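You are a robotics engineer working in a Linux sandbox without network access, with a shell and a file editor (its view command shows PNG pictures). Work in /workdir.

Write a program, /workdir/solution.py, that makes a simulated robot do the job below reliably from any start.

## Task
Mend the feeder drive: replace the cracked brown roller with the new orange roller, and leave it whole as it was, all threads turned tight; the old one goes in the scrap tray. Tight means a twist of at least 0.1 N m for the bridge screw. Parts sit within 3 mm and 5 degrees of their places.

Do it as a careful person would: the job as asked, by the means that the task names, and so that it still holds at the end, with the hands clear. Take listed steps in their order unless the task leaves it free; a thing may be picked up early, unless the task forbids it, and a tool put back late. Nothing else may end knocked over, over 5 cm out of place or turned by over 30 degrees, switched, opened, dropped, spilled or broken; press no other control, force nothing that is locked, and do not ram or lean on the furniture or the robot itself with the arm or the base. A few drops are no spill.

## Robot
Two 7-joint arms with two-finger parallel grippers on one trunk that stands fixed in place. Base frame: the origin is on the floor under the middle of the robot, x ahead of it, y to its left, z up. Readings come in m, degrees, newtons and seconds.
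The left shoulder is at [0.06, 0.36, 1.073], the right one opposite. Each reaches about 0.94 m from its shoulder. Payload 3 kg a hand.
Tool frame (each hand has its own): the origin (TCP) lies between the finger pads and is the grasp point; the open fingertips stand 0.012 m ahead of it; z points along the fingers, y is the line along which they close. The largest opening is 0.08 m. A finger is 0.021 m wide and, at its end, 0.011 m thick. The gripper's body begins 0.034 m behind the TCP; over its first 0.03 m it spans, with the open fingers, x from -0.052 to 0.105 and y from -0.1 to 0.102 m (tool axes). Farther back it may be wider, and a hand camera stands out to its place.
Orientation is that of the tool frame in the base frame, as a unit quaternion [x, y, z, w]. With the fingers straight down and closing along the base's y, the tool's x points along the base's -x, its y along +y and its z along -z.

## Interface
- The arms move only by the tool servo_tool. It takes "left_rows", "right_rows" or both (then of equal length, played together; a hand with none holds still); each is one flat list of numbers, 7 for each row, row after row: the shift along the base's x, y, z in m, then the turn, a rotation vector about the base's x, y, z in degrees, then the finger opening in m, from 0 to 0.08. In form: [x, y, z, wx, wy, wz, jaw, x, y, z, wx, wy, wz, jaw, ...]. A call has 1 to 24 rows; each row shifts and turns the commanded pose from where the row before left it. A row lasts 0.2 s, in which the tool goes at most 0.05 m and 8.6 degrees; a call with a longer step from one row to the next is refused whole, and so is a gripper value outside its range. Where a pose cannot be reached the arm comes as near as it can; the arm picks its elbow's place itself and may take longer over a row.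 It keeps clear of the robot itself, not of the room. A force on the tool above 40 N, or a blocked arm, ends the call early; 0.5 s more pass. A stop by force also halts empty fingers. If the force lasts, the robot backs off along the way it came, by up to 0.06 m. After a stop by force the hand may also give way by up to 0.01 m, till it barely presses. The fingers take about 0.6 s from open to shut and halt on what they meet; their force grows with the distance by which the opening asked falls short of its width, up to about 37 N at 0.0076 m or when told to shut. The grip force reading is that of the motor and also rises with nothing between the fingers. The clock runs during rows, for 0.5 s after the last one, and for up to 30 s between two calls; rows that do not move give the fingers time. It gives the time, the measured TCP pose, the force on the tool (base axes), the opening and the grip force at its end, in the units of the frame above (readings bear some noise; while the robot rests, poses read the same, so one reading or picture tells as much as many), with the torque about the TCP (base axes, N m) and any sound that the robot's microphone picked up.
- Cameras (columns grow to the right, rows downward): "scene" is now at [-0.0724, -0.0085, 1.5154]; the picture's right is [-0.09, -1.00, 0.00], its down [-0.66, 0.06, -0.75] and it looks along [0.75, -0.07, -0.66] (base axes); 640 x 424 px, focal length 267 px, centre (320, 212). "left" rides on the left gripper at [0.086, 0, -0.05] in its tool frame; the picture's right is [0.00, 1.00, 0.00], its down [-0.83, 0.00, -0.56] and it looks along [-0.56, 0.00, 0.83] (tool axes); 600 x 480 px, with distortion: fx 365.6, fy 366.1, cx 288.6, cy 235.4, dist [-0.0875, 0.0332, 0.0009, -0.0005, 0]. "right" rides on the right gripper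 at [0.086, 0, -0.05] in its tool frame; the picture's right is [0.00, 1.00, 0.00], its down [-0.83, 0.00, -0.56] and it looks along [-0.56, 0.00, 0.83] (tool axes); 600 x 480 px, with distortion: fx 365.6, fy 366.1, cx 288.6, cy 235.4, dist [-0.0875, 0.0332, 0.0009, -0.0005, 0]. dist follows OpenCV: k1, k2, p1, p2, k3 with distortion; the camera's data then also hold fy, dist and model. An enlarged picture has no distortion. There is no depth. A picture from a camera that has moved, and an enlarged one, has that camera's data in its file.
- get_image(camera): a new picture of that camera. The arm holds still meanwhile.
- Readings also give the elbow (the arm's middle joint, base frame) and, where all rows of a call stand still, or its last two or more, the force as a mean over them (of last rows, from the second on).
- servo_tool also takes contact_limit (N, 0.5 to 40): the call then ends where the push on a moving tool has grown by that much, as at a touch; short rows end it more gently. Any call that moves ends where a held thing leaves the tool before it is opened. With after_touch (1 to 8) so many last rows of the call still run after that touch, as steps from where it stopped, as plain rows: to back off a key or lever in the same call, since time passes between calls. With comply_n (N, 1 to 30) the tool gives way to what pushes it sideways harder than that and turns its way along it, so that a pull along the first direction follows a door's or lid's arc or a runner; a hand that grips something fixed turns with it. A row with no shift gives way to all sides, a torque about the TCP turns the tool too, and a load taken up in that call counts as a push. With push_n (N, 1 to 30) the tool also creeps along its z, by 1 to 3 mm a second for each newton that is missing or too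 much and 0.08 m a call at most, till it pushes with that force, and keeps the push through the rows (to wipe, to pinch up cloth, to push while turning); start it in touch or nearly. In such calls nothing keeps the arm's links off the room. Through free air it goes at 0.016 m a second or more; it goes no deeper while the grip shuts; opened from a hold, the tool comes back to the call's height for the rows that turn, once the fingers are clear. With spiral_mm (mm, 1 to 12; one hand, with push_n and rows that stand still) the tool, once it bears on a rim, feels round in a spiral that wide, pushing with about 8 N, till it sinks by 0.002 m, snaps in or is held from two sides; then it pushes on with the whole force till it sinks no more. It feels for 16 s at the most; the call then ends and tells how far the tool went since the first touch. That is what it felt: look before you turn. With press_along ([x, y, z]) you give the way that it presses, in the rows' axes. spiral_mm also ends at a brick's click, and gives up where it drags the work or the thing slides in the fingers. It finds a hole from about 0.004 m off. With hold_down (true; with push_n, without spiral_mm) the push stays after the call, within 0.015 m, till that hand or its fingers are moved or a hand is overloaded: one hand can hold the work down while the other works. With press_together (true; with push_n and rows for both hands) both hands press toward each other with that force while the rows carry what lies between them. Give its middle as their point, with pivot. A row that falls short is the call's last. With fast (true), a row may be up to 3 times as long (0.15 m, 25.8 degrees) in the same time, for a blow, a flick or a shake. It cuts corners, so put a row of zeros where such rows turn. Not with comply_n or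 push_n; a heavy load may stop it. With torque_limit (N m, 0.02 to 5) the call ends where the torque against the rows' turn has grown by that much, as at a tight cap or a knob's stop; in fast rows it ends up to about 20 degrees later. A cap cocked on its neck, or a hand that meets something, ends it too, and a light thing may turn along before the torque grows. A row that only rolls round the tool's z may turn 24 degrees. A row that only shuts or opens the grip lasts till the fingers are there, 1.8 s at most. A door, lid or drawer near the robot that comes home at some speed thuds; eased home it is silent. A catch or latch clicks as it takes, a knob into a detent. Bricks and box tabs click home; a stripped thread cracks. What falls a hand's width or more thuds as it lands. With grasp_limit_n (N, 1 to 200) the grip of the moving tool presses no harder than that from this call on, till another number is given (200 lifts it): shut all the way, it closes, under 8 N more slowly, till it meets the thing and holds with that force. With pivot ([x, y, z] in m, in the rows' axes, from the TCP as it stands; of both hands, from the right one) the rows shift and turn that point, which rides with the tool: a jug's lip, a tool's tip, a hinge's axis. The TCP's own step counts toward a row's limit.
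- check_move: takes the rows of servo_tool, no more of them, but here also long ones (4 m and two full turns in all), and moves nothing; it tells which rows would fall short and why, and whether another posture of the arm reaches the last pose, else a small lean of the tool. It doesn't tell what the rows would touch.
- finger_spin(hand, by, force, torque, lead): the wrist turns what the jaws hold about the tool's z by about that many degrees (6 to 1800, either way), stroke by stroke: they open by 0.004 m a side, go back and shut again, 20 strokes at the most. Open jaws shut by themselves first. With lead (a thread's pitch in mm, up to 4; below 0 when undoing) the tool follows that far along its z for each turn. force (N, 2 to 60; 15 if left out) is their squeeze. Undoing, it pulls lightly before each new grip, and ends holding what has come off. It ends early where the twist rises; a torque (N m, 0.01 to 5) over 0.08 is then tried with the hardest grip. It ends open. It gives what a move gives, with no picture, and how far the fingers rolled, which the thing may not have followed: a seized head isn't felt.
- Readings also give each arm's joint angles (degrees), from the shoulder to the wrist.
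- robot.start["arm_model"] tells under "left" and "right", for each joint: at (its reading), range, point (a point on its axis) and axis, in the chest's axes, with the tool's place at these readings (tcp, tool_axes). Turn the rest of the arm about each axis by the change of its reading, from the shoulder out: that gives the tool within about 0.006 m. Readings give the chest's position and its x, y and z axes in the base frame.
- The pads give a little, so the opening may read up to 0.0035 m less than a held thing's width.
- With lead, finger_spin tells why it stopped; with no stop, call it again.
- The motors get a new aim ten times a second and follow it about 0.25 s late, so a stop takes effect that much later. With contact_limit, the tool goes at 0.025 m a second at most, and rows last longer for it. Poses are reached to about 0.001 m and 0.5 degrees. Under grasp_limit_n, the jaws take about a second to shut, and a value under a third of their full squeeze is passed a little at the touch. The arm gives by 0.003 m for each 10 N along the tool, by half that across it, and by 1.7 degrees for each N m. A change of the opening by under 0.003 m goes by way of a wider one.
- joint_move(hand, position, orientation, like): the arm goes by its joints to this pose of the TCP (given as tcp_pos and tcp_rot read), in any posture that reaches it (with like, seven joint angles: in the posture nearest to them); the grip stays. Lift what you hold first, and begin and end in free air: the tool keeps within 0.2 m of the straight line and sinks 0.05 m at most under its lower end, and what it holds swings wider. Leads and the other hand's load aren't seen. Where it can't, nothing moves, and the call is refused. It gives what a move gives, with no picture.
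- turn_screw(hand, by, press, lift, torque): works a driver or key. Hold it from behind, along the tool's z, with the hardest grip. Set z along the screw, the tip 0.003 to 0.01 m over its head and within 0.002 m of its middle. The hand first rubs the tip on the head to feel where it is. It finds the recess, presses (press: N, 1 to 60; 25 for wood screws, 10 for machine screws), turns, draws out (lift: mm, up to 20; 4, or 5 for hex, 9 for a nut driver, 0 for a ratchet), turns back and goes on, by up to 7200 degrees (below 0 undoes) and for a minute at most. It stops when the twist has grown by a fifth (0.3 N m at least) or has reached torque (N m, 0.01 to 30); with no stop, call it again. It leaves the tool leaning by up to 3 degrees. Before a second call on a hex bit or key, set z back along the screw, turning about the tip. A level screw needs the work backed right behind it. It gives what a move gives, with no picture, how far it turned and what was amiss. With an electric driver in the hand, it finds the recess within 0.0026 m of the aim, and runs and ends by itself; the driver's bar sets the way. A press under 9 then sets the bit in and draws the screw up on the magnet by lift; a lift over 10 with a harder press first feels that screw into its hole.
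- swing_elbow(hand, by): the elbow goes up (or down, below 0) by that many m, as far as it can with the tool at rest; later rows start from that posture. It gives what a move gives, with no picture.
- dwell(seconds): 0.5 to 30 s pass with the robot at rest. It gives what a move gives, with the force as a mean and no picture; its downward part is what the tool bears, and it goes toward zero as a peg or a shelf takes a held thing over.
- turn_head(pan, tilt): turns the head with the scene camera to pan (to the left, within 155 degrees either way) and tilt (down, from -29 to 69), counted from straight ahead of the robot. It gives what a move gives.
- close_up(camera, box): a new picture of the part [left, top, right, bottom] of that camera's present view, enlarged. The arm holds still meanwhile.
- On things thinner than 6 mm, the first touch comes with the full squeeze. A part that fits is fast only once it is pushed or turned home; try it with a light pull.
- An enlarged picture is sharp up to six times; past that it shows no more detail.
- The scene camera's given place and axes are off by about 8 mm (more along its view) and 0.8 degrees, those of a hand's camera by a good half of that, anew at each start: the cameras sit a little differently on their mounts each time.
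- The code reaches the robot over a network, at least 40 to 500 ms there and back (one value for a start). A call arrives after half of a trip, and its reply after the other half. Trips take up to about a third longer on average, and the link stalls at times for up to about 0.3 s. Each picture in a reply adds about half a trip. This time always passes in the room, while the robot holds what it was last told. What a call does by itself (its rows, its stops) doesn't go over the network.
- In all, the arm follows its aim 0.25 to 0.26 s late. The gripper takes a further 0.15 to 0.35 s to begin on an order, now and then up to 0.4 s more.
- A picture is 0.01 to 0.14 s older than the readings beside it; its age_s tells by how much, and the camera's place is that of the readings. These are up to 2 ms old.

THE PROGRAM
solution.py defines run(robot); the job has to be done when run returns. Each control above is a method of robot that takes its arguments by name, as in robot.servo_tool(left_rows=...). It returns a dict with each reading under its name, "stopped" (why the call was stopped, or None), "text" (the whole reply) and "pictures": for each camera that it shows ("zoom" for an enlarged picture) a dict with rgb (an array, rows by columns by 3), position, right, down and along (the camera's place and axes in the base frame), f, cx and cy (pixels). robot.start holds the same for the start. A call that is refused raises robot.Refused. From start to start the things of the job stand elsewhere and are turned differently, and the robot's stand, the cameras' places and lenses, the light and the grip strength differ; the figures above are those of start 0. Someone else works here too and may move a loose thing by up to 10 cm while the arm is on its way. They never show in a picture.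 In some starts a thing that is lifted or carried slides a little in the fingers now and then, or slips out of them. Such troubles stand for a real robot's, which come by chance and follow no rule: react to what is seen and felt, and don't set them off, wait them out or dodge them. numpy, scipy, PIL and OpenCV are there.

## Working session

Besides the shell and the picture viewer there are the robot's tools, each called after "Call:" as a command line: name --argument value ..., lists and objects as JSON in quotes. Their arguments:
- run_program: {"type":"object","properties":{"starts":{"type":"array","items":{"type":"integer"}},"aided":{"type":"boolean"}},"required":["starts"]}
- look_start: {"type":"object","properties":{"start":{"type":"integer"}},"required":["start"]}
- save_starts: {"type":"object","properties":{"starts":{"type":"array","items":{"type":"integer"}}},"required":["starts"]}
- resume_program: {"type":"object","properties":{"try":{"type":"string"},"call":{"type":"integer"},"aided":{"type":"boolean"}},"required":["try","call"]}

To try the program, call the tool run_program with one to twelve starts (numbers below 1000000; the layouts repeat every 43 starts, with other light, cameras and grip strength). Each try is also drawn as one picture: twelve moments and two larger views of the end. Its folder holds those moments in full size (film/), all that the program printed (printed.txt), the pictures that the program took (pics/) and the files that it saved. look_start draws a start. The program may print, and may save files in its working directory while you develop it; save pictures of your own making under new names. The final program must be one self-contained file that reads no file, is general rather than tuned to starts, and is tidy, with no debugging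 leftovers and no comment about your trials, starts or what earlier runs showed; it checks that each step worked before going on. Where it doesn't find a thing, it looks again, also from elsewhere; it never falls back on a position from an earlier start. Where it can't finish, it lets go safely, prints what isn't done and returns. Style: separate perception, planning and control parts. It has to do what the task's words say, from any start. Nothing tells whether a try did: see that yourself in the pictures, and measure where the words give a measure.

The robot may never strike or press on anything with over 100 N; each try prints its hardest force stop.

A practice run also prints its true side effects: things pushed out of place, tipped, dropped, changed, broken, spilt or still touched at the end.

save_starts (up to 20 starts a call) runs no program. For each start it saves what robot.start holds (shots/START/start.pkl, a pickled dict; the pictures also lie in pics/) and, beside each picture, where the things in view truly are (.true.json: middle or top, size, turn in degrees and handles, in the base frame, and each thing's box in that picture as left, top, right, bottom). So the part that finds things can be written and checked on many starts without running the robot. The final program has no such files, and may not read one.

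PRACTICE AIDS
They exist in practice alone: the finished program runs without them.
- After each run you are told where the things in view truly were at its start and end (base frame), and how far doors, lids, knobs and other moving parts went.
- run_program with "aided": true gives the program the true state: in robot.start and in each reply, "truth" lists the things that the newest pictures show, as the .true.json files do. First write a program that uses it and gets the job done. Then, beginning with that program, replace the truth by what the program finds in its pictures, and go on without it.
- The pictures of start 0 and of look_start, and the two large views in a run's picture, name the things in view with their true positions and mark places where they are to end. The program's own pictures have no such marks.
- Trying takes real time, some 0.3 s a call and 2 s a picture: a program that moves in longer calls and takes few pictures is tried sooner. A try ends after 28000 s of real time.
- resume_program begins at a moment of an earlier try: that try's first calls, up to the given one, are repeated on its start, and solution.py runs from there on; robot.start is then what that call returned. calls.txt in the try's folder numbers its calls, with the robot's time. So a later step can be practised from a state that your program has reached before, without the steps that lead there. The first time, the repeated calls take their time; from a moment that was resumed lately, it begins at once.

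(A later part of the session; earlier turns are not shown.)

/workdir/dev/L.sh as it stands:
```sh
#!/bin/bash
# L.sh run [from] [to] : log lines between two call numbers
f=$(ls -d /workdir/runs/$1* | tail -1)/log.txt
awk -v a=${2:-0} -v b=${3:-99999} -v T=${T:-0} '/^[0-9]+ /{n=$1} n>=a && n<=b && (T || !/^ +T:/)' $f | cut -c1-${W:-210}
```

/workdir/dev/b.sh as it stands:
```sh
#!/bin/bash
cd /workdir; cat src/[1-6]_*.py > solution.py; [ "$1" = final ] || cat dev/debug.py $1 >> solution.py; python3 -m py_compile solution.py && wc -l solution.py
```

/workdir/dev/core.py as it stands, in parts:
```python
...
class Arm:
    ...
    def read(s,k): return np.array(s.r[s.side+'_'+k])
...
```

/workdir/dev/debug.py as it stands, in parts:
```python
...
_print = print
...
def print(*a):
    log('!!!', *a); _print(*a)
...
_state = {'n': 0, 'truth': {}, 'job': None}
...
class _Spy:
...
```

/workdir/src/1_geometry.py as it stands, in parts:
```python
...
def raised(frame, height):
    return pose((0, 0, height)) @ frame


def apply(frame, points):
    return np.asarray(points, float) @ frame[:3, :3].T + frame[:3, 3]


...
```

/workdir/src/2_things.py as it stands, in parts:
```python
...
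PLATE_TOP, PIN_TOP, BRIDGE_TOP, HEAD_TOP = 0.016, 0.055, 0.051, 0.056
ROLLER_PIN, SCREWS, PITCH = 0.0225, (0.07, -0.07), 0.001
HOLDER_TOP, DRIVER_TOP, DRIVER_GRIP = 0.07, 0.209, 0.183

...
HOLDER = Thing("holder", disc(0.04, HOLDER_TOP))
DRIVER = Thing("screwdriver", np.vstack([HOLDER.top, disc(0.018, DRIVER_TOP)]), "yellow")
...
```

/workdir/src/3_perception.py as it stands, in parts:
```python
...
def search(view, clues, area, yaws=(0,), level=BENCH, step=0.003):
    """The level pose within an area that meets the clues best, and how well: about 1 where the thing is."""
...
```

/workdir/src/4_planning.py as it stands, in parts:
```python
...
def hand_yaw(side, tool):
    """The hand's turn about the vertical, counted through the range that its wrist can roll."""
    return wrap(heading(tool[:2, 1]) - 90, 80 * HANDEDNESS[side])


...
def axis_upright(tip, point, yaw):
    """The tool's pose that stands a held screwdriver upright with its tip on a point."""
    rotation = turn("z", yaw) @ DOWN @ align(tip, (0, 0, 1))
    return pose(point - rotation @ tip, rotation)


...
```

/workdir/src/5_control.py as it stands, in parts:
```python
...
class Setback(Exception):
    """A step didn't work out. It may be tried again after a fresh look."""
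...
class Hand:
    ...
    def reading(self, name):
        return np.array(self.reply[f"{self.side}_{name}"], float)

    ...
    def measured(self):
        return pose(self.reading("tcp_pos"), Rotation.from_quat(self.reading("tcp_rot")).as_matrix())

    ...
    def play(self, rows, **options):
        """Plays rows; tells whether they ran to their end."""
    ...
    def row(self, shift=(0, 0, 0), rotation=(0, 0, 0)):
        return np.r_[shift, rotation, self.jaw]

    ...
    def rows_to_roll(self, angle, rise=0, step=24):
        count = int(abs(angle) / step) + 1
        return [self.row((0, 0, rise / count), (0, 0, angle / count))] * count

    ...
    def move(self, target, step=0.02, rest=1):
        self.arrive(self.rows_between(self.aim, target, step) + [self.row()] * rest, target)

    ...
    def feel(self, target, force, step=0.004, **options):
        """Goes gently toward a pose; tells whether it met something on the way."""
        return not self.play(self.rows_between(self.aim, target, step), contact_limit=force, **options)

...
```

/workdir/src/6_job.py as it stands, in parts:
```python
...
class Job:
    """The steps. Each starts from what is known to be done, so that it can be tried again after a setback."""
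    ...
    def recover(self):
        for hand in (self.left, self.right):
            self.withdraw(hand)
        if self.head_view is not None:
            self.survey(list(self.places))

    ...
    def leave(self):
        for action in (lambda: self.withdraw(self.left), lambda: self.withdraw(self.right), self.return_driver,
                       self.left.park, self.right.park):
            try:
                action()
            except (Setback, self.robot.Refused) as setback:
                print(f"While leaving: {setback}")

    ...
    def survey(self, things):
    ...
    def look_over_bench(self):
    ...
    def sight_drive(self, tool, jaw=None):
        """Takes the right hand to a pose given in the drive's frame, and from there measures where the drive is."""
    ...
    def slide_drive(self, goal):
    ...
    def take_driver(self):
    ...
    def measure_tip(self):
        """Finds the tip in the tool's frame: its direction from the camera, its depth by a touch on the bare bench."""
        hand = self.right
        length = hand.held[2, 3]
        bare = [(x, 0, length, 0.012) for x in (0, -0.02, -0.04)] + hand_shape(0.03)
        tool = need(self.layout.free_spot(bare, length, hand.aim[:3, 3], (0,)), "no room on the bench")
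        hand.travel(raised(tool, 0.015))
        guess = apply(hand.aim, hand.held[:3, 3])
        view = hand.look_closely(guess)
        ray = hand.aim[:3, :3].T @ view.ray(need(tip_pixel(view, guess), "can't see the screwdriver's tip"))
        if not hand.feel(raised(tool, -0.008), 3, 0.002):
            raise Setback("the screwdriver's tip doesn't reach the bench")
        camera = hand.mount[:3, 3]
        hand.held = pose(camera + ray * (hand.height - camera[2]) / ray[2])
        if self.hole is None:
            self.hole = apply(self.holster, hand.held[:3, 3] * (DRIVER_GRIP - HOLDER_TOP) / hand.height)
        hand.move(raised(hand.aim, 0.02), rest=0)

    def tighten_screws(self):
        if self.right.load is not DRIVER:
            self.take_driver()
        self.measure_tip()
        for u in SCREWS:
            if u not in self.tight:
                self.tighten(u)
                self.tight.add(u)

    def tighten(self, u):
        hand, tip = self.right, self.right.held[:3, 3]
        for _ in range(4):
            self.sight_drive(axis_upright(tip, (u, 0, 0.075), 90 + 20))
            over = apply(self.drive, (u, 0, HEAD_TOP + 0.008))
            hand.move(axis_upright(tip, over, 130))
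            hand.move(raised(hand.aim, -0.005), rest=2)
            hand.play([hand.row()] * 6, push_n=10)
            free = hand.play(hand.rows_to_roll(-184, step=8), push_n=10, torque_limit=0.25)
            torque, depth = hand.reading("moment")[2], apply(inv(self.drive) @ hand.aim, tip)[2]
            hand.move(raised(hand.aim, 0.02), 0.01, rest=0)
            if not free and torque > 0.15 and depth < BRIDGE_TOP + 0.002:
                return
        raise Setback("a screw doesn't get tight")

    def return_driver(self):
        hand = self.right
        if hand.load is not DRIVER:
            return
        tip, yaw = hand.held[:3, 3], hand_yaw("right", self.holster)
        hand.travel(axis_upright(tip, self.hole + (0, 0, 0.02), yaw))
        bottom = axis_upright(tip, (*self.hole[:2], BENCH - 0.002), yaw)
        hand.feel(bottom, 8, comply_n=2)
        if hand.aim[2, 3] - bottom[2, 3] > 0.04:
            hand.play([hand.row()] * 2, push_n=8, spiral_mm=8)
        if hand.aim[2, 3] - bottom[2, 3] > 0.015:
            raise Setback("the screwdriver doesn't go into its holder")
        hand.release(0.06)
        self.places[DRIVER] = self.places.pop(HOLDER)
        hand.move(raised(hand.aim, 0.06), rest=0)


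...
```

Call:
resume_program --try "034_start5" --call 255 --aided true

```text
start 5: the program ran to its end; ended at 549 s after 24 calls; force stops 0; side effects: none; picture: runs/035_start5/film.png
truly, at the start (base frame, m): feeder drive base middle [0.647, 0.029, 0.767], turned -78.0 degrees; tape sprocket middle [0.642, 0.051, 0.772], turned -78.0 degrees; new orange roller middle [0.718, -0.181, 0.749], turned -25.0 degrees; brass spacer middle [0.651, 0.007, 0.781], turned -78.0 degrees; steel bridge middle [0.647, 0.029, 0.797], turned -78.0 degrees; bridge screw middle [0.632, 0.097, 0.789], turned -78.0 degrees; bridge screw middle [0.661, -0.04, 0.789], turned -78.0 degrees; cracked brown roller middle [0.651, 0.007, 0.768], turned -78.0 degrees; scrap top [0.8, 0.25, 0.744], turned -90.0 degrees; scrap tray middle [0.8, 0.25, 0.755], turned -90.0 degrees; cross screwdriver middle [0.782, -0.306, 0.846], turned -107.0 degrees
truly, at the end (base frame, m): feeder drive base middle [0.646, 0.029, 0.767], turned -79.0 degrees; tape sprocket middle [0.642, 0.051, 0.772], turned -79.0 degrees; new orange roller middle [0.65, 0.007, 0.768], turned 82.0 degrees; steel bridge middle [0.646, 0.029, 0.797], turned -79.0 degrees; bridge screw middle [0.633, 0.098, 0.789], turned -93.0 degrees; bridge screw middle [0.66, -0.04, 0.789], turned -83.0 degrees; cracked brown roller middle [0.804, 0.247, 0.753], turned -35.0 degrees; scrap top [0.801, 0.25, 0.744], turned -90.0 degrees; scrap tray middle [0.801, 0.25, 0.755], turned -90.0 degrees; leaflet middle [1.012, -0.065, 0.873], turned -105.0 degrees; cross screwdriver middle [0.782, -0.306, 0.846], turned -107.0 degrees
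p z912.3 y-10.0 [0.3, 1.0, 0.2] -0.01 [-93.0, -83.0, -107.0] []
0 z887.9 y-13.8 [-0.1, -0.7, 0.8] 0.03 [-93.0, -83.0, -107.0] []
1 z866.8 y-17.7 [0.4, 0.1, -0.5] 0.0 [-93.0, -83.0, -107.0] []
2 z843.1 y-21.7 [0.7, -1.0, -0.2] 0.02 [-93.0, -83.0, -107.0] []
3 z820.9 y-25.9 [0.0, -0.4, 0.3] 0.02 [-93.0, -83.0, -107.0] []
4 z808.1 y-30.0 [-2.8, -2.6, 9.4] 0.02 [-93.0, -83.0, -107.0] []
5 z808.1 y-34.1 [-1.7, -1.2, 9.4] 0.0 [-93.0, -83.0, -107.0] []
6 z807.9 y-37.9 [0.8, 0.0, 11.1] 0.0 [-93.0, -83.0, -107.0] []
7 z807.9 y-41.8 [0.9, 1.1, 10.9] 0.02 [-93.0, -83.0, -107.0] []
8 z807.9 y-45.9 [0.7, 0.2, 10.2] 0.02 [-93.0, -83.0, -107.0] []
9 z807.9 y-50.1 [0.5, 1.5, 8.6] 0.02 [-93.0, -83.0, -107.0] []
10 z807.9 y-54.0 [0.9, -0.1, 9.3] 0.01 [-93.0, -83.0, -107.0] []
11 z807.9 y-57.9 [1.1, -0.9, 9.9] 0.0 [-93.0, -83.0, -107.0] []
12 z807.9 y-62.0 [-0.5, -0.5, 9.9] 0.02 [-93.0, -83.0, -107.0] []
13 z807.9 y-66.2 [1.7, -0.7, 10.4] 0.04 [-93.0, -83.0, -107.0] []
14 z807.9 y-70.0 [2.7, -0.9, 8.4] 0.0 [-93.0, -83.0, -107.0] []
15 z807.9 y-74.0 [1.2, -2.1, 10.2] 0.04 [-93.0, -83.0, -107.0] []
16 z807.9 y-77.9 [1.9, -1.8, 11.0] 0.01 [-93.0, -83.0, -107.0] []
17 z807.9 y-81.8 [-1.0, -1.4, 11.2] -0.02 [-93.0, -83.0, -107.0] []
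18 z807.9 y-85.7 [3.9, -0.4, 9.1] -0.01 [-93.0, -83.0, -107.0] []
19 z807.9 y-89.9 [2.9, -0.9, 10.8] 0.04 [-93.0, -83.0, -107.0] []
20 z807.9 y-94.1 [1.0, -0.7, 9.9] 0.0 [-93.0, -83.0, -107.0] []
21 z807.9 y-98.1 [3.3, -0.4, 11.7] -0.02 [-93.0, -83.0, -107.0] []
up z822.3 y-98.0 [-1.4, -1.1, 0.5] 0.01 [-93.0, -83.0, -107.0] []
```

```bash
cd /workdir; cat > dev/e1.py <<'EOF'
def run(robot):
    _state['robot'] = robot = _Spy(robot); _state['job'] = job = Job(robot)
    def show(tag):
        r=h.reply
        sc=[(t['yaw']) for t in r.get('truth') or [] if 'screw' in t['name'] and 'centre' in t]
        _print(tag,'z%.1f y%.1f'%(h.measured[2,3]*1e3,hand_yaw('right',h.measured)), r['right_wrist_force'], r['right_moment'][2], sc, r['stopped'])
    h=job.right; job.look_over_bench(); job.take_driver(); job.measure_tip(); tip=h.held[:3,3]
    for u in SCREWS:
        job.sight_drive(axis_upright(tip, (u, 0, 0.075), 90 + 20))
        h.move(axis_upright(tip, apply(job.drive, (u, 0, HEAD_TOP + 0.008)), 130))
        h.move(raised(h.aim, -0.005), rest=2)
        h.play([h.row()] * 6, push_n=10, hold_down=True); show('p')
        if u>0:
          for k in range(30):
            h.play(h.rows_to_roll(-6,step=8)+[h.row()]*4,push_n=10,hold_down=True); show(k)
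            if h.reply['right_moment'][2]>0.5: break
        else:
          for k in range(3):
            h.play(h.rows_to_roll(-90,step=4),push_n=10,hold_down=True,torque_limit=.25); show(k)
            h.reply=robot.dwell(seconds=1); show('dwell')
            if h.reply['stopped']: break
        h.move(raised(h.aim, 0.02), 0.01, rest=0)
    job.return_driver(); job.leave()
EOF
dev/b.sh dev/e1.py
```

```text
1349 solution.py
```

Call:
run_program --starts '[5]' --aided true

```text
start 5: the program crashed; ended at 130 s after 61 calls; force stops 0; side effects: fd driver is still touched; picture: runs/036_start5/film.png
truly, at the start (base frame, m): feeder drive base middle [0.647, 0.029, 0.767], turned -78.0 degrees; tape sprocket middle [0.642, 0.051, 0.772], turned -78.0 degrees; new orange roller middle [0.718, -0.181, 0.749], turned -25.0 degrees; brass spacer middle [0.651, 0.007, 0.781], turned -78.0 degrees; steel bridge middle [0.647, 0.029, 0.797], turned -78.0 degrees; bridge screw middle [0.632, 0.097, 0.789], turned -78.0 degrees; bridge screw middle [0.661, -0.04, 0.789], turned -78.0 degrees; cracked brown roller middle [0.651, 0.007, 0.768], turned -78.0 degrees; scrap top [0.8, 0.25, 0.744], turned -90.0 degrees; scrap tray middle [0.8, 0.25, 0.755], turned -90.0 degrees; cross screwdriver middle [0.782, -0.306, 0.846], turned -107.0 degrees
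truly, at the end (base frame, m): feeder drive base middle [0.639, 0.03, 0.767], turned -82.0 degrees; tape sprocket middle [0.636, 0.052, 0.772], turned -83.0 degrees; new orange roller middle [0.718, -0.181, 0.749], turned -25.0 degrees; steel bridge middle [0.639, 0.03, 0.797], turned -82.0 degrees; bridge screw middle [0.63, 0.099, 0.789], turned -82.0 degrees; bridge screw middle [0.648, -0.04, 0.789], turned -130.0 degrees; cracked brown roller middle [0.642, 0.008, 0.768], turned -82.0 degrees; scrap top [0.8, 0.25, 0.744], turned -90.0 degrees; cross screwdriver middle [0.623, 0.1, 0.914], turned 161.0 degrees; scrap tray middle [0.8, 0.25, 0.755], turned -90.0 degrees; leaflet middle [1.012, -0.065, 0.873], turned -105.0 degrees
p z972.0 y130.0 [0.0, -1.9, 9.3] -0.03 [-78.0, -78.0, 18.0] None
0 z972.0 y123.8 [-2.1, -0.9, 8.8] 0.02 [-78.0, -78.0, 11.0] None
1 z971.9 y117.8 [-1.5, -0.7, 8.8] -0.03 [-78.0, -78.0, 3.0] None
2 z971.8 y111.9 [-1.9, -0.4, 9.7] -0.03 [-78.0, -78.0, -1.0] None
3 z970.0 y106.0 [-0.7, -2.1, 7.1] 0.02 [-78.0, -78.0, -11.0] None
4 z970.0 y99.9 [-2.3, -1.4, 7.9] 0.04 [-78.0, -79.0, -18.0] None
5 z970.0 y94.1 [-1.3, -0.3, 7.5] 0.07 [-78.0, -85.0, -25.0] None
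6 z969.9 y88.1 [-0.5, -0.4, 9.6] 0.1 [-78.0, -91.0, -30.0] None
7 z970.9 y82.3 [-0.8, 0.8, 8.9] 0.18 [-78.0, -97.0, -38.0] None
8 z970.9 y76.6 [-0.4, -0.9, 9.4] 0.22 [-78.0, -102.0, -44.0] None
9 z970.9 y70.4 [-0.9, -0.6, 8.5] 0.29 [-78.0, -108.0, -47.0] None
10 z970.9 y64.6 [-1.4, -1.0, 9.9] 0.31 [-78.0, -114.0, -58.0] None
11 z970.9 y58.8 [-0.8, -0.2, 9.8] 0.42 [-78.0, -120.0, -63.0] None
12 z970.9 y53.0 [-1.6, -0.7, 8.6] 0.51 [-78.0, -126.0, -68.0] None
p z969.6 y130.1 [-1.1, -1.1, 8.7] 0.0 [-82.0, -130.0, -17.0] None
0 z970.7 y39.9 [2.7, 0.0, 10.4] 0.01 [-82.0, -130.0, -92.0] None
dwell z970.7 y40.1 [1.9, 0.0, 8.5] 0.02 [-82.0, -130.0, -92.0] None
1 z970.6 y-49.8 [-0.3, -2.9, 8.8] 0.01 [-82.0, -130.0, -160.0] None
dwell z970.6 y-49.8 [-0.5, -4.0, 8.5] 0.01 [-82.0, -130.0, -160.0] None
2 z970.0 y251.4 [0.1, -0.9, 8.5] 0.04 [-82.0, -130.0, 161.0] None
dwell z970.0 y251.3 [-0.5, 1.0, 8.3] 0.01 [-82.0, -130.0, 162.0] None
Traceback (most recent call last):
  File "solution.py", line 1349, in run
    job.return_driver(); job.leave()
    ~~~~~~~~~~~~~~~~~^^
  File "solution.py", line 1253, in return_driver
    hand.travel(axis_upright(tip, self.hole + (0, 0, 0.02), yaw))
    ~~~~~~~~~~~^^^^^^^^^^^^^^^^^^^^^^^^^^^^^^^^^^^^^^^^^^^^^^^^^^
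  File "solution.py", line 802, in travel
    self.arrive(rows + [self.row()] * 2, target)
    ~~~~~~~~~~~^^^^^^^^^^^^^^^^^^^^^^^^^^^^^^^^^
  File "solution.py", line 787, in arrive
    raise Setback(f"the {self.side} hand can't get where it should")
<run_path>.Setback: the right hand can't get where it should
```

```bash
cd /workdir; T=1 W=2000 dev/L.sh 036 26 | sed -E 's/^ +T:.*(basef [^;]*).*(screwdc [^;]*).*/   \1 \2/' | cut -c1-250 | awk 'NR<14 || NR>34' | grep -v "T:"
```

```text
26 r measure_tip.move t61 [ 780.8 -394.9  938.4] y-0/0.2 F [0.3, 0.5, -1.4] Mz 0.01 g 0.029 
27 r sight_drive.travel t66 [661.1 -41.9 993.2] y32/1.1 F [-0.5, -0.3, -1.0] Mz -0.02 g 0.029 
28 get_image right sight_drive
   basef [647, 29, 767] -78.0/0 screwdc [662, -45, 917] -77.0/87
      fit fit_drive [647.5  29.9 740.3] y-78.4/0.2 q0.93 d [-1.   1.4  0.3]
29 r move t70 [661.3 -39.9 982.9] y129/0.9 F [0.8, 0.0, -1.7] Mz -0.01 g 0.029 
30 r move t71 [662.3 -39.3 978.4] y130/1.1 F [-0.1, 0.3, -0.8] Mz 0.01 g 0.029 
31 r  t73 [660.7 -38.1 972. ] y130/0.7 F [0.0, -1.9, 9.3] Mz -0.03 g 0.029 
   basef [647, 29, 767] -78.0/0 screwdc [664, -37, 896] 18.0/87
32 r  t74 [660.3 -38.2 972. ] y124/0.6 F [-2.1, -0.9, 8.8] Mz 0.02 g 0.029 
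   basef [647, 29, 767] -78.0/0 screwdc [664, -37, 896] 11.0/87
33 r  t76 [660.6 -37.8 971.9] y118/0.6 F [-1.5, -0.7, 8.8] Mz -0.03 g 0.029 
   basef [647, 29, 767] -78.0/0 screwdc [664, -37, 896] 3.0/87
   basef [647, 29, 767] -78.0/0 screwdc [665, -41, 895] -68.0/86
45 r move t95 [661.5 -37.7 983.7] y52/1.3 F [-1.4, 2.3, -9.7] Mz 0.13 g 0.029 
46 r sight_drive.travel t98 [631.8  96.8 989. ] y31/0.6 F [-0.1, 0.7, -0.9] Mz -0.02 g 0.029 
47 get_image right sight_drive
   basef [639, 30, 767] -82.0/0 screwdc [630, 90, 913] -116.0/85
      fit fit_drive [638.7  29.6 743.3] y-82.4/0.1 q0.87 d [-1.5 -8.7  3. ]
48 r sight_drive.travel t100 [629.7  97.7 992.1] y28/1.4 F [0.3, 0.8, -0.9] Mz -0.06 g 0.029 
49 get_image right sight_drive
   basef [639, 30, 767] -82.0/0 screwdc [627, 92, 917] -117.0/85
      fit fit_drive [639.7  30.1 742.2] y-82.3/0.1 q0.91 d [-0.4  1.1 -1.1]
50 r move t104 [629.8 101.2 982.5] y130/0.9 F [-1.2, -0.2, -0.4] Mz 0.01 g 0.029 
51 r move t105 [631.5  99.7 977.9] y130/0.9 F [0.0, 0.1, -1.0] Mz -0.01 g 0.029 
52 r  t107 [629.1 101.4 969.6] y130/0.5 F [-1.1, -1.1, 8.7] Mz 0.0 g 0.029 
   basef [639, 30, 767] -82.0/0 screwdc [638, 99, 894] -17.0/85
53 r  t112 [632.7  99.2 970.7] y40/2.0 F [2.7, 0.0, 10.4] Mz 0.01 g 0.029 
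   basef [639, 30, 767] -82.0/0 screwdc [634, 93, 894] -92.0/84
54 dwell None 
   basef [639, 30, 767] -82.0/0 screwdc [634, 93, 894] -92.0/84
55 r  t119 [630.1 100.  970.6] y-50/1.2 F [-0.3, -2.9, 8.8] Mz 0.01 g 0.0291 
   basef [639, 30, 767] -82.0/0 screwdc [624, 96, 894] -160.0/84
56 dwell None 
   basef [639, 30, 767] -82.0/0 screwdc [624, 96, 894] -160.0/84
57 r  t124 [629.2 102.6 970. ] y251/0.9 F [0.1, -0.9, 8.5] Mz 0.04 g 0.0292 right hand out of reach, approached as far as the arm can: row 16 (row 16: joint 7 at its end (1 is at the shoulder); short by 0.0 m and 4.0 degrees)
   basef [639, 30, 767] -82.0/0 screwdc [623, 101, 894] 161.0/85
58 dwell None 
   basef [639, 30, 767] -82.0/0 screwdc [623, 101, 894] 162.0/85
59 r move t128 [633.2  98.5 986.7] y252/0.8 F [0.4, 0.4, -1.0] Mz -0.01 g 0.0292 
60 r return_driver.travel t129 [630.9  98.7 989.1] y252/0.7 F [0.7, 0.1, -0.8] Mz -0.02 g 0.0292 right hand out of reach, approached as far as the arm can: row 1 (row 1: joint 7 at its end (1 is at the shoulder); short by 0.013 m and 0.0 degrees)
61 r return_driver.travel t130 [631.   98.5 989. ] y252/0.7 F [0.2, 0.5, -0.6] Mz -0.03 g 0.0291 right hand out of reach, approached as far as the arm can: row 1 (row 1: joint 7 at its end (1 is at the shoulder); short by 0.014 m and 8.0 degrees)
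```

```bash
cd /workdir; python3 - <<'EOF'
p='src/6_job.py'; s=open(p).read()
a=s.index("    def tighten_screws(self):"); b=s.index("    def return_driver(self):")
s=s[:a]+'''    def tighten_screws(self):
        for u in SCREWS:
            for _ in range(4):
                if u not in self.tight:
                    self.tighten(u)
            if u not in self.tight:
                raise Setback("a screw doesn't get tight")

    def tighten(self, u):
        """One stroke: the tip drops into the recess as it turns, and goes on in small steps till the twist is there."""
        hand, pressing = self.right, {"push_n": 10, "hold_down": True}
        if hand.load is not DRIVER:
            self.take_driver()
        tip = self.measure_tip()
        self.sight_drive(axis_upright(tip, (u, 0, 0.075), 110))
        hand.move(axis_upright(tip, apply(self.drive, (u, 0, HEAD_TOP + 0.008)), 130))
        hand.move(raised(hand.aim, -0.005), rest=2)
        hand.play([hand.row()] * 6, **pressing)
        hand.play(hand.rows_to_roll(-110, step=8), torque_limit=0.2, **pressing)
        for _ in range(10):
            hand.play(hand.rows_to_roll(-6) + [hand.row()] * 3, **pressing)
            if hand.reading("moment")[2] > TWIST:
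                self.tight.add(u)
                break
        hand.play(hand.rows_to_roll(3) + [hand.row()] * 2, **pressing)
        if hand.feel(raised(hand.aim, 0.015), 16, 0.005):
            raise Setback("the screwdriver sticks in the screw")

'''+s[b:]
s=s.replace('''        hand.move(raised(hand.aim, 0.02), rest=0)

    def tighten_screws''','''        hand.move(raised(hand.aim, 0.02), rest=0)
        return hand.held[:3, 3]

    def tighten_screws''')
s=s.replace("tip, yaw = hand.held[:3, 3], hand_yaw","tip, yaw = self.measure_tip(), hand_yaw")
s=s.replace("self.survey(list(self.places))","self.survey([thing for thing in self.places if thing is not HOLDER])")
open(p,'w').write(s)
p='src/2_things.py'; s=open(p).read()
s=s.replace("HOLDER_TOP, DRIVER_TOP","TWIST = 0.27  # N m that a screw is tightened to\nHOLDER_TOP, DRIVER_TOP",1)
open(p,'w').write(s)
EOF
cat > dev/e1.py <<'EOF'
def steps(self): return [("look", self.look_over_bench), ("near", self.pull_drive_near), ("tighten", self.tighten_screws), ("back", self.return_driver), ("home", lambda: self.slide_drive(self.home))]
Job.steps = steps
EOF
dev/b.sh dev/e1.py; grep -E "^[0-9]+ \[|base|screwdriver|orange|tray" truth20.txt | awk '{printf "%s ", $0} /screwdriver/{print ""}' | sed -E 's/ +/ /g; s/\[0\.[0-9]+, 0\.[0-9]+, 0\.[0-9]+\] (-?[0-9.]+)/\1/g' | cut -c1-250 | head -20
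```

```text
1334 solution.py
0 [0.5041, 0.1441, 1.0164] [0.5129, -0.3462, 1.0387] [0.0004, 0.0002, 1.0738] [-5.3, 41.3] cross screwdriver [0.832, -0.356, 0.846] -107.0 87 [0.743, 0.949] [[0.833, -0.352, 0.903]] 
 feeder drive base [0.826, -0.167, 0.767] -36.0 0 [0.74, 0.795] new orange roller [0.697, -0.413, 0.749] -144.0 0 [0.74, 0.758] scrap tray [0.78, 0.055, 0.755] 74.0 0 [0.74, 0.77] 1 [0.5889, 0.2377, 1.0511] [0.5104, -0.2352, 1.0562] [0.0004, 0.0005, 
 feeder drive base [0.73, -0.023, 0.767] -139.0 0 [0.74, 0.795] new orange roller [0.701, -0.25, 0.749] -16.0 0 [0.74, 0.758] scrap tray [0.85, 0.3, 0.755] -90.0 0 [0.74, 0.77] 2 [0.5604, 0.1873, 1.0581] [0.6017, -0.2634, 1.0829] [-0.0004, 0.0009, 1.
 feeder drive base [0.716, 0.037, 0.767] -83.0 0 [0.74, 0.795] new orange roller [0.629, -0.269, 0.749] 97.0 0 [0.74, 0.758] scrap tray [0.8, 0.25, 0.755] -90.0 0 [0.74, 0.77] 3 [0.5269, 0.2486, 1.0815] [0.4942, -0.1951, 1.0854] [0.0005, 0.0003, 1.07
 feeder drive base [0.696, 0.046, 0.767] -40.0 0 [0.74, 0.795] new orange roller [0.733, -0.215, 0.749] 180.0 0 [0.74, 0.758] scrap tray [0.8, 0.25, 0.755] -90.0 0 [0.74, 0.77] 4 [0.6073, 0.2309, 1.0649] [0.6196, -0.3104, 1.0516] [0.0002, -0.0002, 1.
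 feeder drive base [0.665, -0.046, 0.767] -86.0 0 [0.74, 0.795] new orange roller [0.674, -0.397, 0.749] 113.0 0 [0.74, 0.758] scrap tray [0.8, 0.15, 0.755] -90.0 0 [0.74, 0.77] 5 [0.6159, 0.2419, 1.0401] [0.4799, -0.1976, 1.0717] [0.0005, 0.0003, 1.
 feeder drive base [0.647, 0.029, 0.767] -78.0 0 [0.74, 0.795] new orange roller [0.718, -0.181, 0.749] -25.0 0 [0.74, 0.758] scrap tray [0.8, 0.25, 0.755] -90.0 0 [0.74, 0.77] 6 [0.5483, 0.1611, 1.0399] [0.4846, -0.3049, 1.0423] [-0.0013, 0.0002, 1.
 feeder drive base [0.735, -0.167, 0.767] -45.0 0 [0.74, 0.795] new orange roller [0.646, -0.349, 0.749] 78.0 0 [0.74, 0.758] scrap tray [0.85, 0.2, 0.755] -90.0 0 [0.74, 0.77] 7 [0.4959, 0.2371, 0.9959] [0.5707, -0.3446, 1.0244] [0.0011, -0.0006, 1.
 feeder drive base [0.677, -0.026, 0.767] -68.0 0 [0.74, 0.795] new orange roller [0.685, -0.271, 0.749] -131.0 0 [0.74, 0.758] scrap tray [0.8, 0.25, 0.755] -90.0 0 [0.74, 0.77] 8 [0.565, 0.2329, 1.0278] [0.6202, -0.2012, 1.0011] [-0.0007, -0.0002, 
 feeder drive base [0.768, 0.011, 0.767] -93.0 0 [0.74, 0.795] new orange roller [0.687, -0.245, 0.749] -51.0 0 [0.74, 0.758] scrap tray [0.85, 0.3, 0.755] -90.0 0 [0.74, 0.77] 9 [0.6289, 0.2626, 1.0877] [0.5161, -0.3129, 1.0866] [-0.0011, -0.0007, 1
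 feeder drive base [0.726, -0.065, 0.767] -87.0 0 [0.74, 0.795] new orange roller [0.656, -0.273, 0.749] 142.0 0 [0.74, 0.758] scrap tray [0.85, 0.2, 0.755] -90.0 0 [0.74, 0.77] 10 [0.6064, 0.288, 1.0355] [0.5392, -0.2752, 1.0847] [-0.0003, -0.0002, 
 feeder drive base [0.743, -0.002, 0.767] -93.0 0 [0.74, 0.795] new orange roller [0.667, -0.179, 0.749] 127.0 0 [0.74, 0.758] scrap tray [0.85, 0.3, 0.755] -90.0 0 [0.74, 0.77] 11 [0.6814, 0.1511, 1.0261] [0.5194, -0.3859, 1.0447] [0.0004, 0.0006, 1
 feeder drive base [0.657, -0.064, 0.767] -105.0 0 [0.74, 0.795] new orange roller [0.612, -0.413, 0.749] -107.0 0 [0.74, 0.758] scrap tray [0.8, 0.15, 0.755] -90.0 0 [0.74, 0.77] 12 [0.5919, 0.2273, 1.0322] [0.5989, -0.3275, 1.0111] [-0.0002, 0.0011
 feeder drive base [0.765, -0.005, 0.767] -116.0 0 [0.74, 0.795] new orange roller [0.688, -0.18, 0.749] -73.0 0 [0.74, 0.758] scrap tray [0.8, 0.25, 0.755] -90.0 0 [0.74, 0.77] 13 [0.6683, 0.1809, 1.0813] [0.5183, -0.2177, 0.9919] [-0.0001, -0.0006,
 feeder drive base [0.7, -0.016, 0.767] -73.0 0 [0.74, 0.795] new orange roller [0.673, -0.286, 0.749] -115.0 0 [0.74, 0.758] scrap tray [0.8, 0.25, 0.755] -90.0 0 [0.74, 0.77] 14 [0.6324, 0.164, 1.0145] [0.5457, -0.3495, 1.0579] [0.0007, 0.0008, 1.0
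 feeder drive base [0.715, -0.075, 0.767] -65.0 0 [0.74, 0.795] new orange roller [0.766, -0.238, 0.749] 18.0 0 [0.74, 0.758] scrap tray [0.8, 0.2, 0.755] -90.0 0 [0.74, 0.77] 15 [0.5788, 0.1903, 1.0525] [0.5351, -0.3115, 1.0172] [0.0005, 0.0001, 1.0
 feeder drive base [0.797, -0.076, 0.767] -121.0 0 [0.74, 0.795] new orange roller [0.712, -0.273, 0.749] 65.0 0 [0.74, 0.758] scrap tray [0.85, 0.2, 0.755] -90.0 0 [0.74, 0.77] 16 [0.6234, 0.2715, 1.0469] [0.5406, -0.1982, 1.0393] [-0.0006, -0.0006,
 feeder drive base [0.715, 0.024, 0.767] -115.0 0 [0.74, 0.795] new orange roller [0.795, -0.226, 0.749] 124.0 0 [0.74, 0.758] scrap tray [0.85, 0.25, 0.755] -90.0 0 [0.74, 0.77] 17 [0.6496, 0.2095, 1.0204] [0.516, -0.347, 1.0872] [0.0004, -0.0001, 1
 feeder drive base [0.804, -0.148, 0.767] -53.0 0 [0.74, 0.795] new orange roller [0.652, -0.268, 0.749] 16.0 0 [0.74, 0.758] scrap tray [0.674, 0.109, 0.755] 144.0 0 [0.74, 0.77] 18 [0.531, 0.2222, 1.0177] [0.6462, -0.2597, 1.0285] [0.0001, -0.0006,
 feeder drive base [0.776, -0.075, 0.767] -83.0 0 [0.74, 0.795] new orange roller [0.646, -0.114, 0.749] 17.0 0 [0.74, 0.758] scrap tray [0.85, 0.15, 0.755] -90.0 0 [0.74, 0.77] 19 [0.5124, 0.2017, 0.9889] [0.5575, -0.2762, 1.0047] [0.0002, -0.0001, 
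```

Call:
run_program --starts '[0,2,8,17]' --aided true

```text
start 0: the program ran to its end; ended at 439 s after 231 calls; force stops 1, the hardest at 40 N; side effects: none; picture: runs/037_start0/film.png
truly, at the start (base frame, m): feeder drive base middle [0.826, -0.167, 0.767], turned -36.0 degrees; tape sprocket middle [0.808, -0.154, 0.772], turned -36.0 degrees; new orange roller middle [0.697, -0.413, 0.749], turned -144.0 degrees; brass spacer middle [0.844, -0.18, 0.781], turned -36.0 degrees; steel bridge middle [0.826, -0.167, 0.797], turned -36.0 degrees; bridge screw middle [0.769, -0.126, 0.789], turned -36.0 degrees; bridge screw middle [0.883, -0.208, 0.789], turned -36.0 degrees; cracked brown roller middle [0.844, -0.18, 0.768], turned -36.0 degrees; scrap top [0.78, 0.055, 0.744], turned 74.0 degrees; cross screwdriver middle [0.832, -0.356, 0.846], turned -107.0 degrees; scrap tray middle [0.78, 0.055, 0.755], turned 74.0 degrees
truly, at the end (base frame, m): feeder drive base middle [0.822, -0.166, 0.767], turned -34.0 degrees; tape sprocket middle [0.804, -0.154, 0.772], turned -34.0 degrees; new orange roller middle [0.697, -0.413, 0.749], turned -144.0 degrees; brass spacer middle [0.841, -0.179, 0.781], turned -34.0 degrees; steel bridge middle [0.822, -0.166, 0.797], turned -34.0 degrees; bridge screw middle [0.764, -0.127, 0.789], turned -67.0 degrees; cracked brown roller middle [0.841, -0.179, 0.768], turned -34.0 degrees; scrap top [0.78, 0.055, 0.744], turned 74.0 degrees
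Trying to home: the drive won't slide
Trying to home: the drive won't slide
Trying to home: lost sight of the drive
Trying to home: the drive won't slide
The feeder drive is mended.

start 2: the program ran to its end; ended at 210 s after 108 calls; force stops 0; side effects: none; picture: runs/037_start2/film.png
truly, at the start (base frame, m): feeder drive base middle [0.716, 0.037, 0.767], turned -83.0 degrees; tape sprocket middle [0.713, 0.059, 0.772], turned -83.0 degrees; new orange roller middle [0.629, -0.269, 0.749], turned 97.0 degrees; brass spacer middle [0.719, 0.014, 0.781], turned -83.0 degrees; steel bridge middle [0.716, 0.037, 0.797], turned -83.0 degrees; bridge screw middle [0.707, 0.106, 0.789], turned -83.0 degrees; bridge screw middle [0.725, -0.033, 0.789], turned -83.0 degrees; cracked brown roller middle [0.719, 0.014, 0.768], turned -83.0 degrees; scrap top [0.8, 0.25, 0.744], turned -90.0 degrees; cross screwdriver middle [0.782, -0.306, 0.846], turned -107.0 degrees; scrap tray middle [0.8, 0.25, 0.755], turned -90.0 degrees
truly, at the end (base frame, m): feeder drive base middle [0.713, 0.038, 0.767], turned -84.0 degrees; tape sprocket middle [0.711, 0.06, 0.772], turned -84.0 degrees; new orange roller middle [0.629, -0.269, 0.749], turned 97.0 degrees; brass spacer middle [0.716, 0.015, 0.781], turned -84.0 degrees; steel bridge middle [0.713, 0.038, 0.797], turned -84.0 degrees; bridge screw middle [0.705, 0.107, 0.789], turned -117.0 degrees; bridge screw middle [0.721, -0.032, 0.789], turned -118.0 degrees; cracked brown roller middle [0.716, 0.015, 0.768], turned -84.0 degrees; scrap top [0.8, 0.25, 0.744], turned -90.0 degrees; cross screwdriver middle [0.781, -0.305, 0.846], turned -98.0 degrees
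Trying to home: the drive won't slide
The feeder drive is mended.

start 8: the program ran to its end; ended at 244 s after 92 calls; force stops 0; side effects: none; picture: runs/037_start8/film.png
truly, at the start (base frame, m): feeder drive base middle [0.768, 0.011, 0.767], turned -93.0 degrees; tape sprocket middle [0.769, 0.034, 0.772], turned -93.0 degrees; new orange roller middle [0.687, -0.245, 0.749], turned -51.0 degrees; brass spacer middle [0.767, -0.011, 0.781], turned -93.0 degrees; steel bridge middle [0.768, 0.011, 0.797], turned -93.0 degrees; bridge screw middle [0.772, 0.081, 0.789], turned -93.0 degrees; bridge screw middle [0.764, -0.059, 0.789], turned -93.0 degrees; cracked brown roller middle [0.767, -0.011, 0.768], turned -93.0 degrees; scrap top [0.85, 0.3, 0.744], turned -90.0 degrees; cross screwdriver middle [0.832, -0.255, 0.846], turned -107.0 degrees; scrap tray middle [0.85, 0.3, 0.755], turned -90.0 degrees
truly, at the end (base frame, m): feeder drive base middle [0.71, -0.043, 0.767], turned -93.0 degrees; tape sprocket middle [0.711, -0.02, 0.772], turned -93.0 degrees; new orange roller middle [0.687, -0.245, 0.749], turned -51.0 degrees; brass spacer middle [0.709, -0.065, 0.781], turned -93.0 degrees; steel bridge middle [0.71, -0.043, 0.797], turned -93.0 degrees; bridge screw middle [0.714, 0.027, 0.789], turned -93.0 degrees; bridge screw middle [0.706, -0.112, 0.789], turned -93.0 degrees; cracked brown roller middle [0.709, -0.065, 0.768], turned -93.0 degrees; scrap top [0.85, 0.3, 0.744], turned -90.0 degrees
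Trying to near: the right hand can't get where it should
Trying to near: the right hand can't get where it should
Trying to tighten: the screwdriver slipped out of the fingers
Trying to tighten: can't make out the screwdriver
Trying to tighten: the screwdriver isn't where it was
Trying to tighten: the screwdriver isn't where it was
Trying to tighten: can't make out the screwdriver
Not done: tighten; back; home

start 17: the program ran to its end; ended at 277 s after 129 calls; force stops 0; side effects: none; picture: runs/037_start17/film.png
truly, at the start (base frame, m): feeder drive base middle [0.804, -0.148, 0.767], turned -53.0 degrees; tape sprocket middle [0.791, -0.13, 0.772], turned -53.0 degrees; new orange roller middle [0.652, -0.268, 0.749], turned 16.0 degrees; brass spacer middle [0.817, -0.166, 0.781], turned -53.0 degrees; steel bridge middle [0.804, -0.148, 0.797], turned -53.0 degrees; bridge screw middle [0.762, -0.091, 0.789], turned -53.0 degrees; bridge screw middle [0.846, -0.204, 0.789], turned -53.0 degrees; cracked brown roller middle [0.817, -0.166, 0.768], turned -53.0 degrees; scrap top [0.674, 0.109, 0.744], turned 144.0 degrees; scrap tray middle [0.674, 0.109, 0.755], turned 144.0 degrees; cross screwdriver middle [0.782, -0.305, 0.846], turned -107.0 degrees
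truly, at the end (base frame, m): feeder drive base middle [0.801, -0.141, 0.767], turned -54.0 degrees; tape sprocket middle [0.788, -0.123, 0.772], turned -54.0 degrees; new orange roller middle [0.652, -0.268, 0.749], turned 16.0 degrees; brass spacer middle [0.814, -0.16, 0.781], turned -54.0 degrees; steel bridge middle [0.801, -0.141, 0.797], turned -54.0 degrees; bridge screw middle [0.76, -0.085, 0.789], turned -89.0 degrees; bridge screw middle [0.842, -0.198, 0.789], turned -87.0 degrees; cracked brown roller middle [0.814, -0.16, 0.768], turned -54.0 degrees; scrap top [0.674, 0.109, 0.744], turned 144.0 degrees; cross screwdriver middle [0.782, -0.306, 0.846], turned -116.0 degrees
Trying to home: the drive won't slide
Trying to home: lost sight of the drive
The feeder drive is mended.
```

```bash
cd /workdir; cat > dev/T.sh <<'EOF'
#!/bin/bash
# T.sh run from to pattern : log with the truth of things that match
T=1 W=3000 /workdir/dev/L.sh $1 $2 $3 | python3 -c "
import sys,re
last=None
for l in sys.stdin:
    l=l.rstrip()
    if l.strip().startswith('T:'):
        l='; '.join(x.strip() for x in l.split('T:')[1].split(';') if re.search('$4',x))
        if l and l!=last: print('      T',l)
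        last=l
    else: print(l.replace('; the commanded pose is now the measured one','').replace('approached as far as the arm can: ','')[:${W:-230}])"
EOF
chmod +x dev/T.sh; dev/T.sh 037_start8 16 70 'basef|screwdc'
```

```text
16 close_up scene look_over_bench.survey.overviews
      T basef [768, 11, 767] -93.0/0
      search red [849. 310. 740.] y-90 q1.01
      search yellow [ 834. -248.  740.] y0 q1.28
      search orange [ 678. -233.  740.] y0 q0.77
===== 16 near
17 r slide_drive.sight_drive.travel t49 [ 763.5   11.7 1080.6] y-3/6.1 F [-0.7, -0.3, -0.2] Mz 0.0 g 0.0301 right hand out of reach, row 21 (row 21: the arm is stretched; short by 0.005 m and 0.0 degrees)
18 r slide_drive.sight_drive.travel t51 [762.   10.3 908.3] y-3/6.1 F [-0.3, 0.2, -0.5] Mz -0.01 g 0.0301
!!! Trying to near: the right hand can't get where it should
19 l recover.withdraw.grip t53 [ 449.6  450.2 1079. ] y0/0.1 F [-0.5, 0.0, 1.0] Mz -0.01 g 0.0797
20 r recover.withdraw.grip t54 [761.9  10.3 908.5] y-3/6.1 F [0.4, 0.3, -0.3] Mz -0.01 g 0.038
21 r recover.withdraw.move t56 [761.4   7.2 959.5] y-3/6.1 F [-0.3, -0.3, 0.2] Mz -0.01 g 0.038
22 l survey.overviews.travel t59 [ 449.2  449.2 1079.6] y0/0.1 F [0.0, -0.6, -0.4] Mz -0.04 g 0.0797
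23 r survey.overviews.travel t65 [ 468.2 -424.6 1080.1] y-0/0.5 F [0.3, 0.5, 0.3] Mz 0.01 g 0.038
24 r survey.overviews.travel t67 [ 450.9 -450.5 1081. ] y-0/0.2 F [-0.4, -0.3, -1.1] Mz 0.01 g 0.038
25 close_up scene recover.survey.overviews
      search light [768.  13. 740.] y-96 q1.10
      search red [849. 310. 740.] y-90 q1.01
      search yellow [ 834. -248.  740.] y0 q1.28
      search orange [ 678. -233.  740.] y0 q0.76
26 r slide_drive.sight_drive.travel t75 [ 766.4    7.3 1080.3] y-6/5.9 F [-0.9, 0.4, 0.4] Mz -0.01 g 0.0301 right hand out of reach, row 21 (row 21: the arm is stretched; short by 0.011 m and 0.0 degrees)
27 r slide_drive.sight_drive.travel t77 [762.8   2.8 908.7] y-6/5.8 F [0.6, 0.0, 0.6] Mz -0.01 g 0.0301
!!! Trying to near: the right hand can't get where it should
28 l recover.withdraw.grip t79 [ 449.2  449.5 1080.1] y0/0.1 F [0.1, 0.4, -0.7] Mz 0.0 g 0.0797
29 r recover.withdraw.grip t80 [762.8   2.8 908.7] y-6/5.8 F [0.1, 0.1, 0.1] Mz 0.0 g 0.038
30 r recover.withdraw.move t83 [762.2   3.6 958.1] y-6/5.8 F [-0.8, 0.3, 0.4] Mz -0.05 g 0.038
31 l survey.overviews.travel t86 [ 448.7  450.9 1079.7] y0/0.1 F [-0.4, 0.4, -0.2] Mz 0.01 g 0.0797
32 r survey.overviews.travel t91 [ 466.7 -423.9 1082.6] y-0/0.5 F [0.9, -0.3, -0.5] Mz 0.04 g 0.038
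33 r survey.overviews.travel t93 [ 449.9 -448.1 1082.8] y0/0.1 F [0.0, -0.4, 0.5] Mz 0.0 g 0.038
34 close_up scene recover.survey.overviews
      search light [768.  13. 740.] y-96 q1.11
      search red [849. 310. 740.] y-90 q1.01
      search yellow [ 834. -248.  740.] y0 q1.28
      search orange [ 678. -233.  740.] y0 q0.76
35 r slide_drive.sight_drive.travel t102 [ 765.9   16.3 1028.7] y-6/6.2 F [-0.1, 1.1, 0.0] Mz -0.01 g 0.0299
36 r slide_drive.sight_drive.travel t104 [766.1  13.9 860.4] y-6/6.2 F [-0.2, -0.5, -0.1] Mz 0.0 g 0.0299
37 get_image right pull_drive_near.slide_drive.sight_drive
      T basef [768, 11, 767] -93.0/0; screwdc [832, -255, 846] -107.0/87
      fit fit_drive [767.7  10.3 740.2] y-93.3/0.1 q0.88 d [ 2.7 -0.   0.2]
38 r pull_drive_near.slide_drive.move t106 [767.7   9.8 833.9] y-3/6.1 F [-0.2, -0.2, 0.2] Mz 0.02 g 0.0299
39 r pull_drive_near.slide_drive.feel t109 [767.3  10.2 807.5] y-3/6.1 F [-0.1, -0.4, -0.8] Mz -0.04 g 0.0299
40 r pull_drive_near.slide_drive.grip t110 [767.2  10.4 807.3] y-3/6.1 F [0.1, 1.0, 0.3] Mz 0.0 g 0.0154
41 r pull_drive_near.slide_drive.feel t115 [710.2 -42.6 808.1] y-3/6.3 F [5.8, 7.2, 0.6] Mz -0.11 g 0.0154
42 r pull_drive_near.slide_drive.grip t117 [710.1 -42.6 808.1] y-3/6.3 F [0.2, 0.2, 0.0] Mz 0.0 g 0.0305
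43 r slide_drive.sight_drive.travel t120 [707.9 -43.6 859.9] y-3/0.4 F [-0.5, -0.4, 0.4] Mz 0.01 g 0.0305
44 get_image right pull_drive_near.slide_drive.sight_drive
      T basef [710, -43, 767] -93.0/0; screwdc [832, -255, 846] -107.0/87
      fit fit_drive [709.8 -43.8 740.7] y-93.2/0.1 q0.93 d [-3.3  1.6  0.6]
===== 44 tighten
45 r tighten.take_driver.travel t124 [ 837.1 -246.3  980.7] y15/0.4 F [-0.1, -0.4, -0.1] Mz 0.0 g 0.0594
46 get_image right tighten_screws.tighten.take_driver
      search yellow [ 836. -252.  740.] y0 q1.29
      fit fit_cap [ 831.1 -252.4  740. ] y0.0/0.0 q0.30 d [-4.9 -0.4  0. ]
47 r tighten.take_driver.move t126 [ 831.6 -252.5  969.5] y15/0.3 F [-0.7, 0.5, 0.4] Mz 0.0 g 0.0594
48 r tighten.take_driver.feel t130 [ 830.1 -251.9  921.2] y15/0.3 F [-0.1, 0.3, 0.4] Mz 0.02 g 0.0594
49 r tighten.take_driver.grip t131 [ 830.1 -251.9  921.2] y15/0.3 F [0.0, 0.6, 0.5] Mz 0.02 g 0.0289
50 r tighten.take_driver.feel t137 [ 830.5 -251.6 1012.5] y15/0.3 F [-0.1, -0.3, -1.4] Mz -0.02 g 0.0289
51 r tighten.measure_tip.travel t140 [ 809.2 -353.5  933.2] y0/0.1 F [0.1, -0.1, -0.2] Mz -0.01 g 0.0289
52 close_up right tighten_screws.tighten.measure_tip
      T basef [710, -43, 767] -93.0/0; screwdc [810, -356, 857] -124.0/86
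53 r tighten.measure_tip.feel t144 [ 809.9 -351.1  917.2] y0/0.0 F [0.3, -0.4, 0.5] Mz -0.01 g 0.0289 stopped in row 11 (right hand): touch
54 r tighten.measure_tip.move t145 [ 810.1 -353.   938.5] y0/0.1 F [-0.2, 0.1, -1.2] Mz -0.01 g 0.0289
55 r tighten.sight_drive.travel t149 [ 703.5 -110.8  994.7] y17/0.3 F [1.2, 0.3, -0.5] Mz 0.01 g 0.0 stopped in row 14 (right hand): the held thing left the tool
!!! Trying to tighten: the screwdriver slipped out of the fingers
56 l recover.withdraw.grip t150 [ 448.8  450.9 1079.7] y0/0.5 F [-0.4, 0.5, 0.6] Mz 0.01 g 0.0797
57 r recover.withdraw.grip t152 [ 703.4 -110.6  994.7] y17/0.2 F [0.0, -0.1, -0.7] Mz 0.01 g 0.0079
58 r recover.withdraw.move t154 [ 703.7 -110.2 1043. ] y17/0.2 F [0.6, 0.0, 0.1] Mz 0.0 g 0.0079
59 l survey.overviews.travel t156 [ 450.9  450.  1080.7] y0/0.5 F [0.4, 0.1, -0.3] Mz 0.0 g 0.0797
60 r survey.overviews.travel t161 [ 450.  -449.6 1079.2] y0/0.0 F [-0.7, 0.1, 0.0] Mz 0.01 g 0.0079
61 close_up scene recover.survey.overviews
      T basef [710, -43, 767] -93.0/0
      search light [714. -32. 740.] y-92 q1.12
      search red [849. 310. 740.] y-90 q1.01
      search orange [ 678. -233.  740.] y0 q0.77
      search yellow [570. -77. 740.] y0 q0.92
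62 r tighten.take_driver.travel t169 [571.6 -74.1 980. ] y15/0.4 F [0.0, 0.2, -0.2] Mz -0.02 g 0.0598
63 get_image right tighten_screws.tighten.take_driver
      T basef [710, -43, 767] -93.0/0; screwdc [757, -115, 775] -93.0/11
      search yellow [599. -75. 740.] y0 q0.50
      fit fit_cap [598.8 -78.6 740. ] y-0.0/0.0 q0.08 d [-0.2 -3.6 -0. ]
!!! Trying to tighten: can't make out the screwdriver
64 l recover.withdraw.grip t171 [ 451.3  450.3 1080.5] y0/0.5 F [0.9, 0.8, -0.4] Mz -0.05 g 0.0797
65 r recover.withdraw.grip t173 [571.6 -74.2 980.1] y15/0.4 F [-0.6, 0.0, 0.1] Mz -0.02 g 0.0678
66 r recover.withdraw.move t175 [ 573.1  -77.8 1030.9] y15/0.4 F [0.7, -0.4, 0.0] Mz 0.02 g 0.0678
67 l survey.overviews.travel t177 [ 450.4  450.7 1078.5] y-0/0.2 F [-0.1, -0.7, 0.9] Mz 0.02 g 0.0797
68 r survey.overviews.travel t182 [ 448.3 -453.1 1084.2] y0/0.5 F [0.3, 0.9, -0.6] Mz -0.02 g 0.0678
69 close_up scene recover.survey.overviews
      T basef [710, -43, 767] -93.0/0
      search light [714. -32. 740.] y-92 q1.11
      search red [849. 310. 740.] y-90 q1.01
      search orange [ 678. -233.  740.] y0 q0.77
      search yellow [570. -77. 740.] y0 q0.91
70 r tighten.take_driver.travel t190 [571.3 -80.6 984.7] y15/0.2 F [-0.7, 0.2, -0.2] Mz 0.01 g 0.0598
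```

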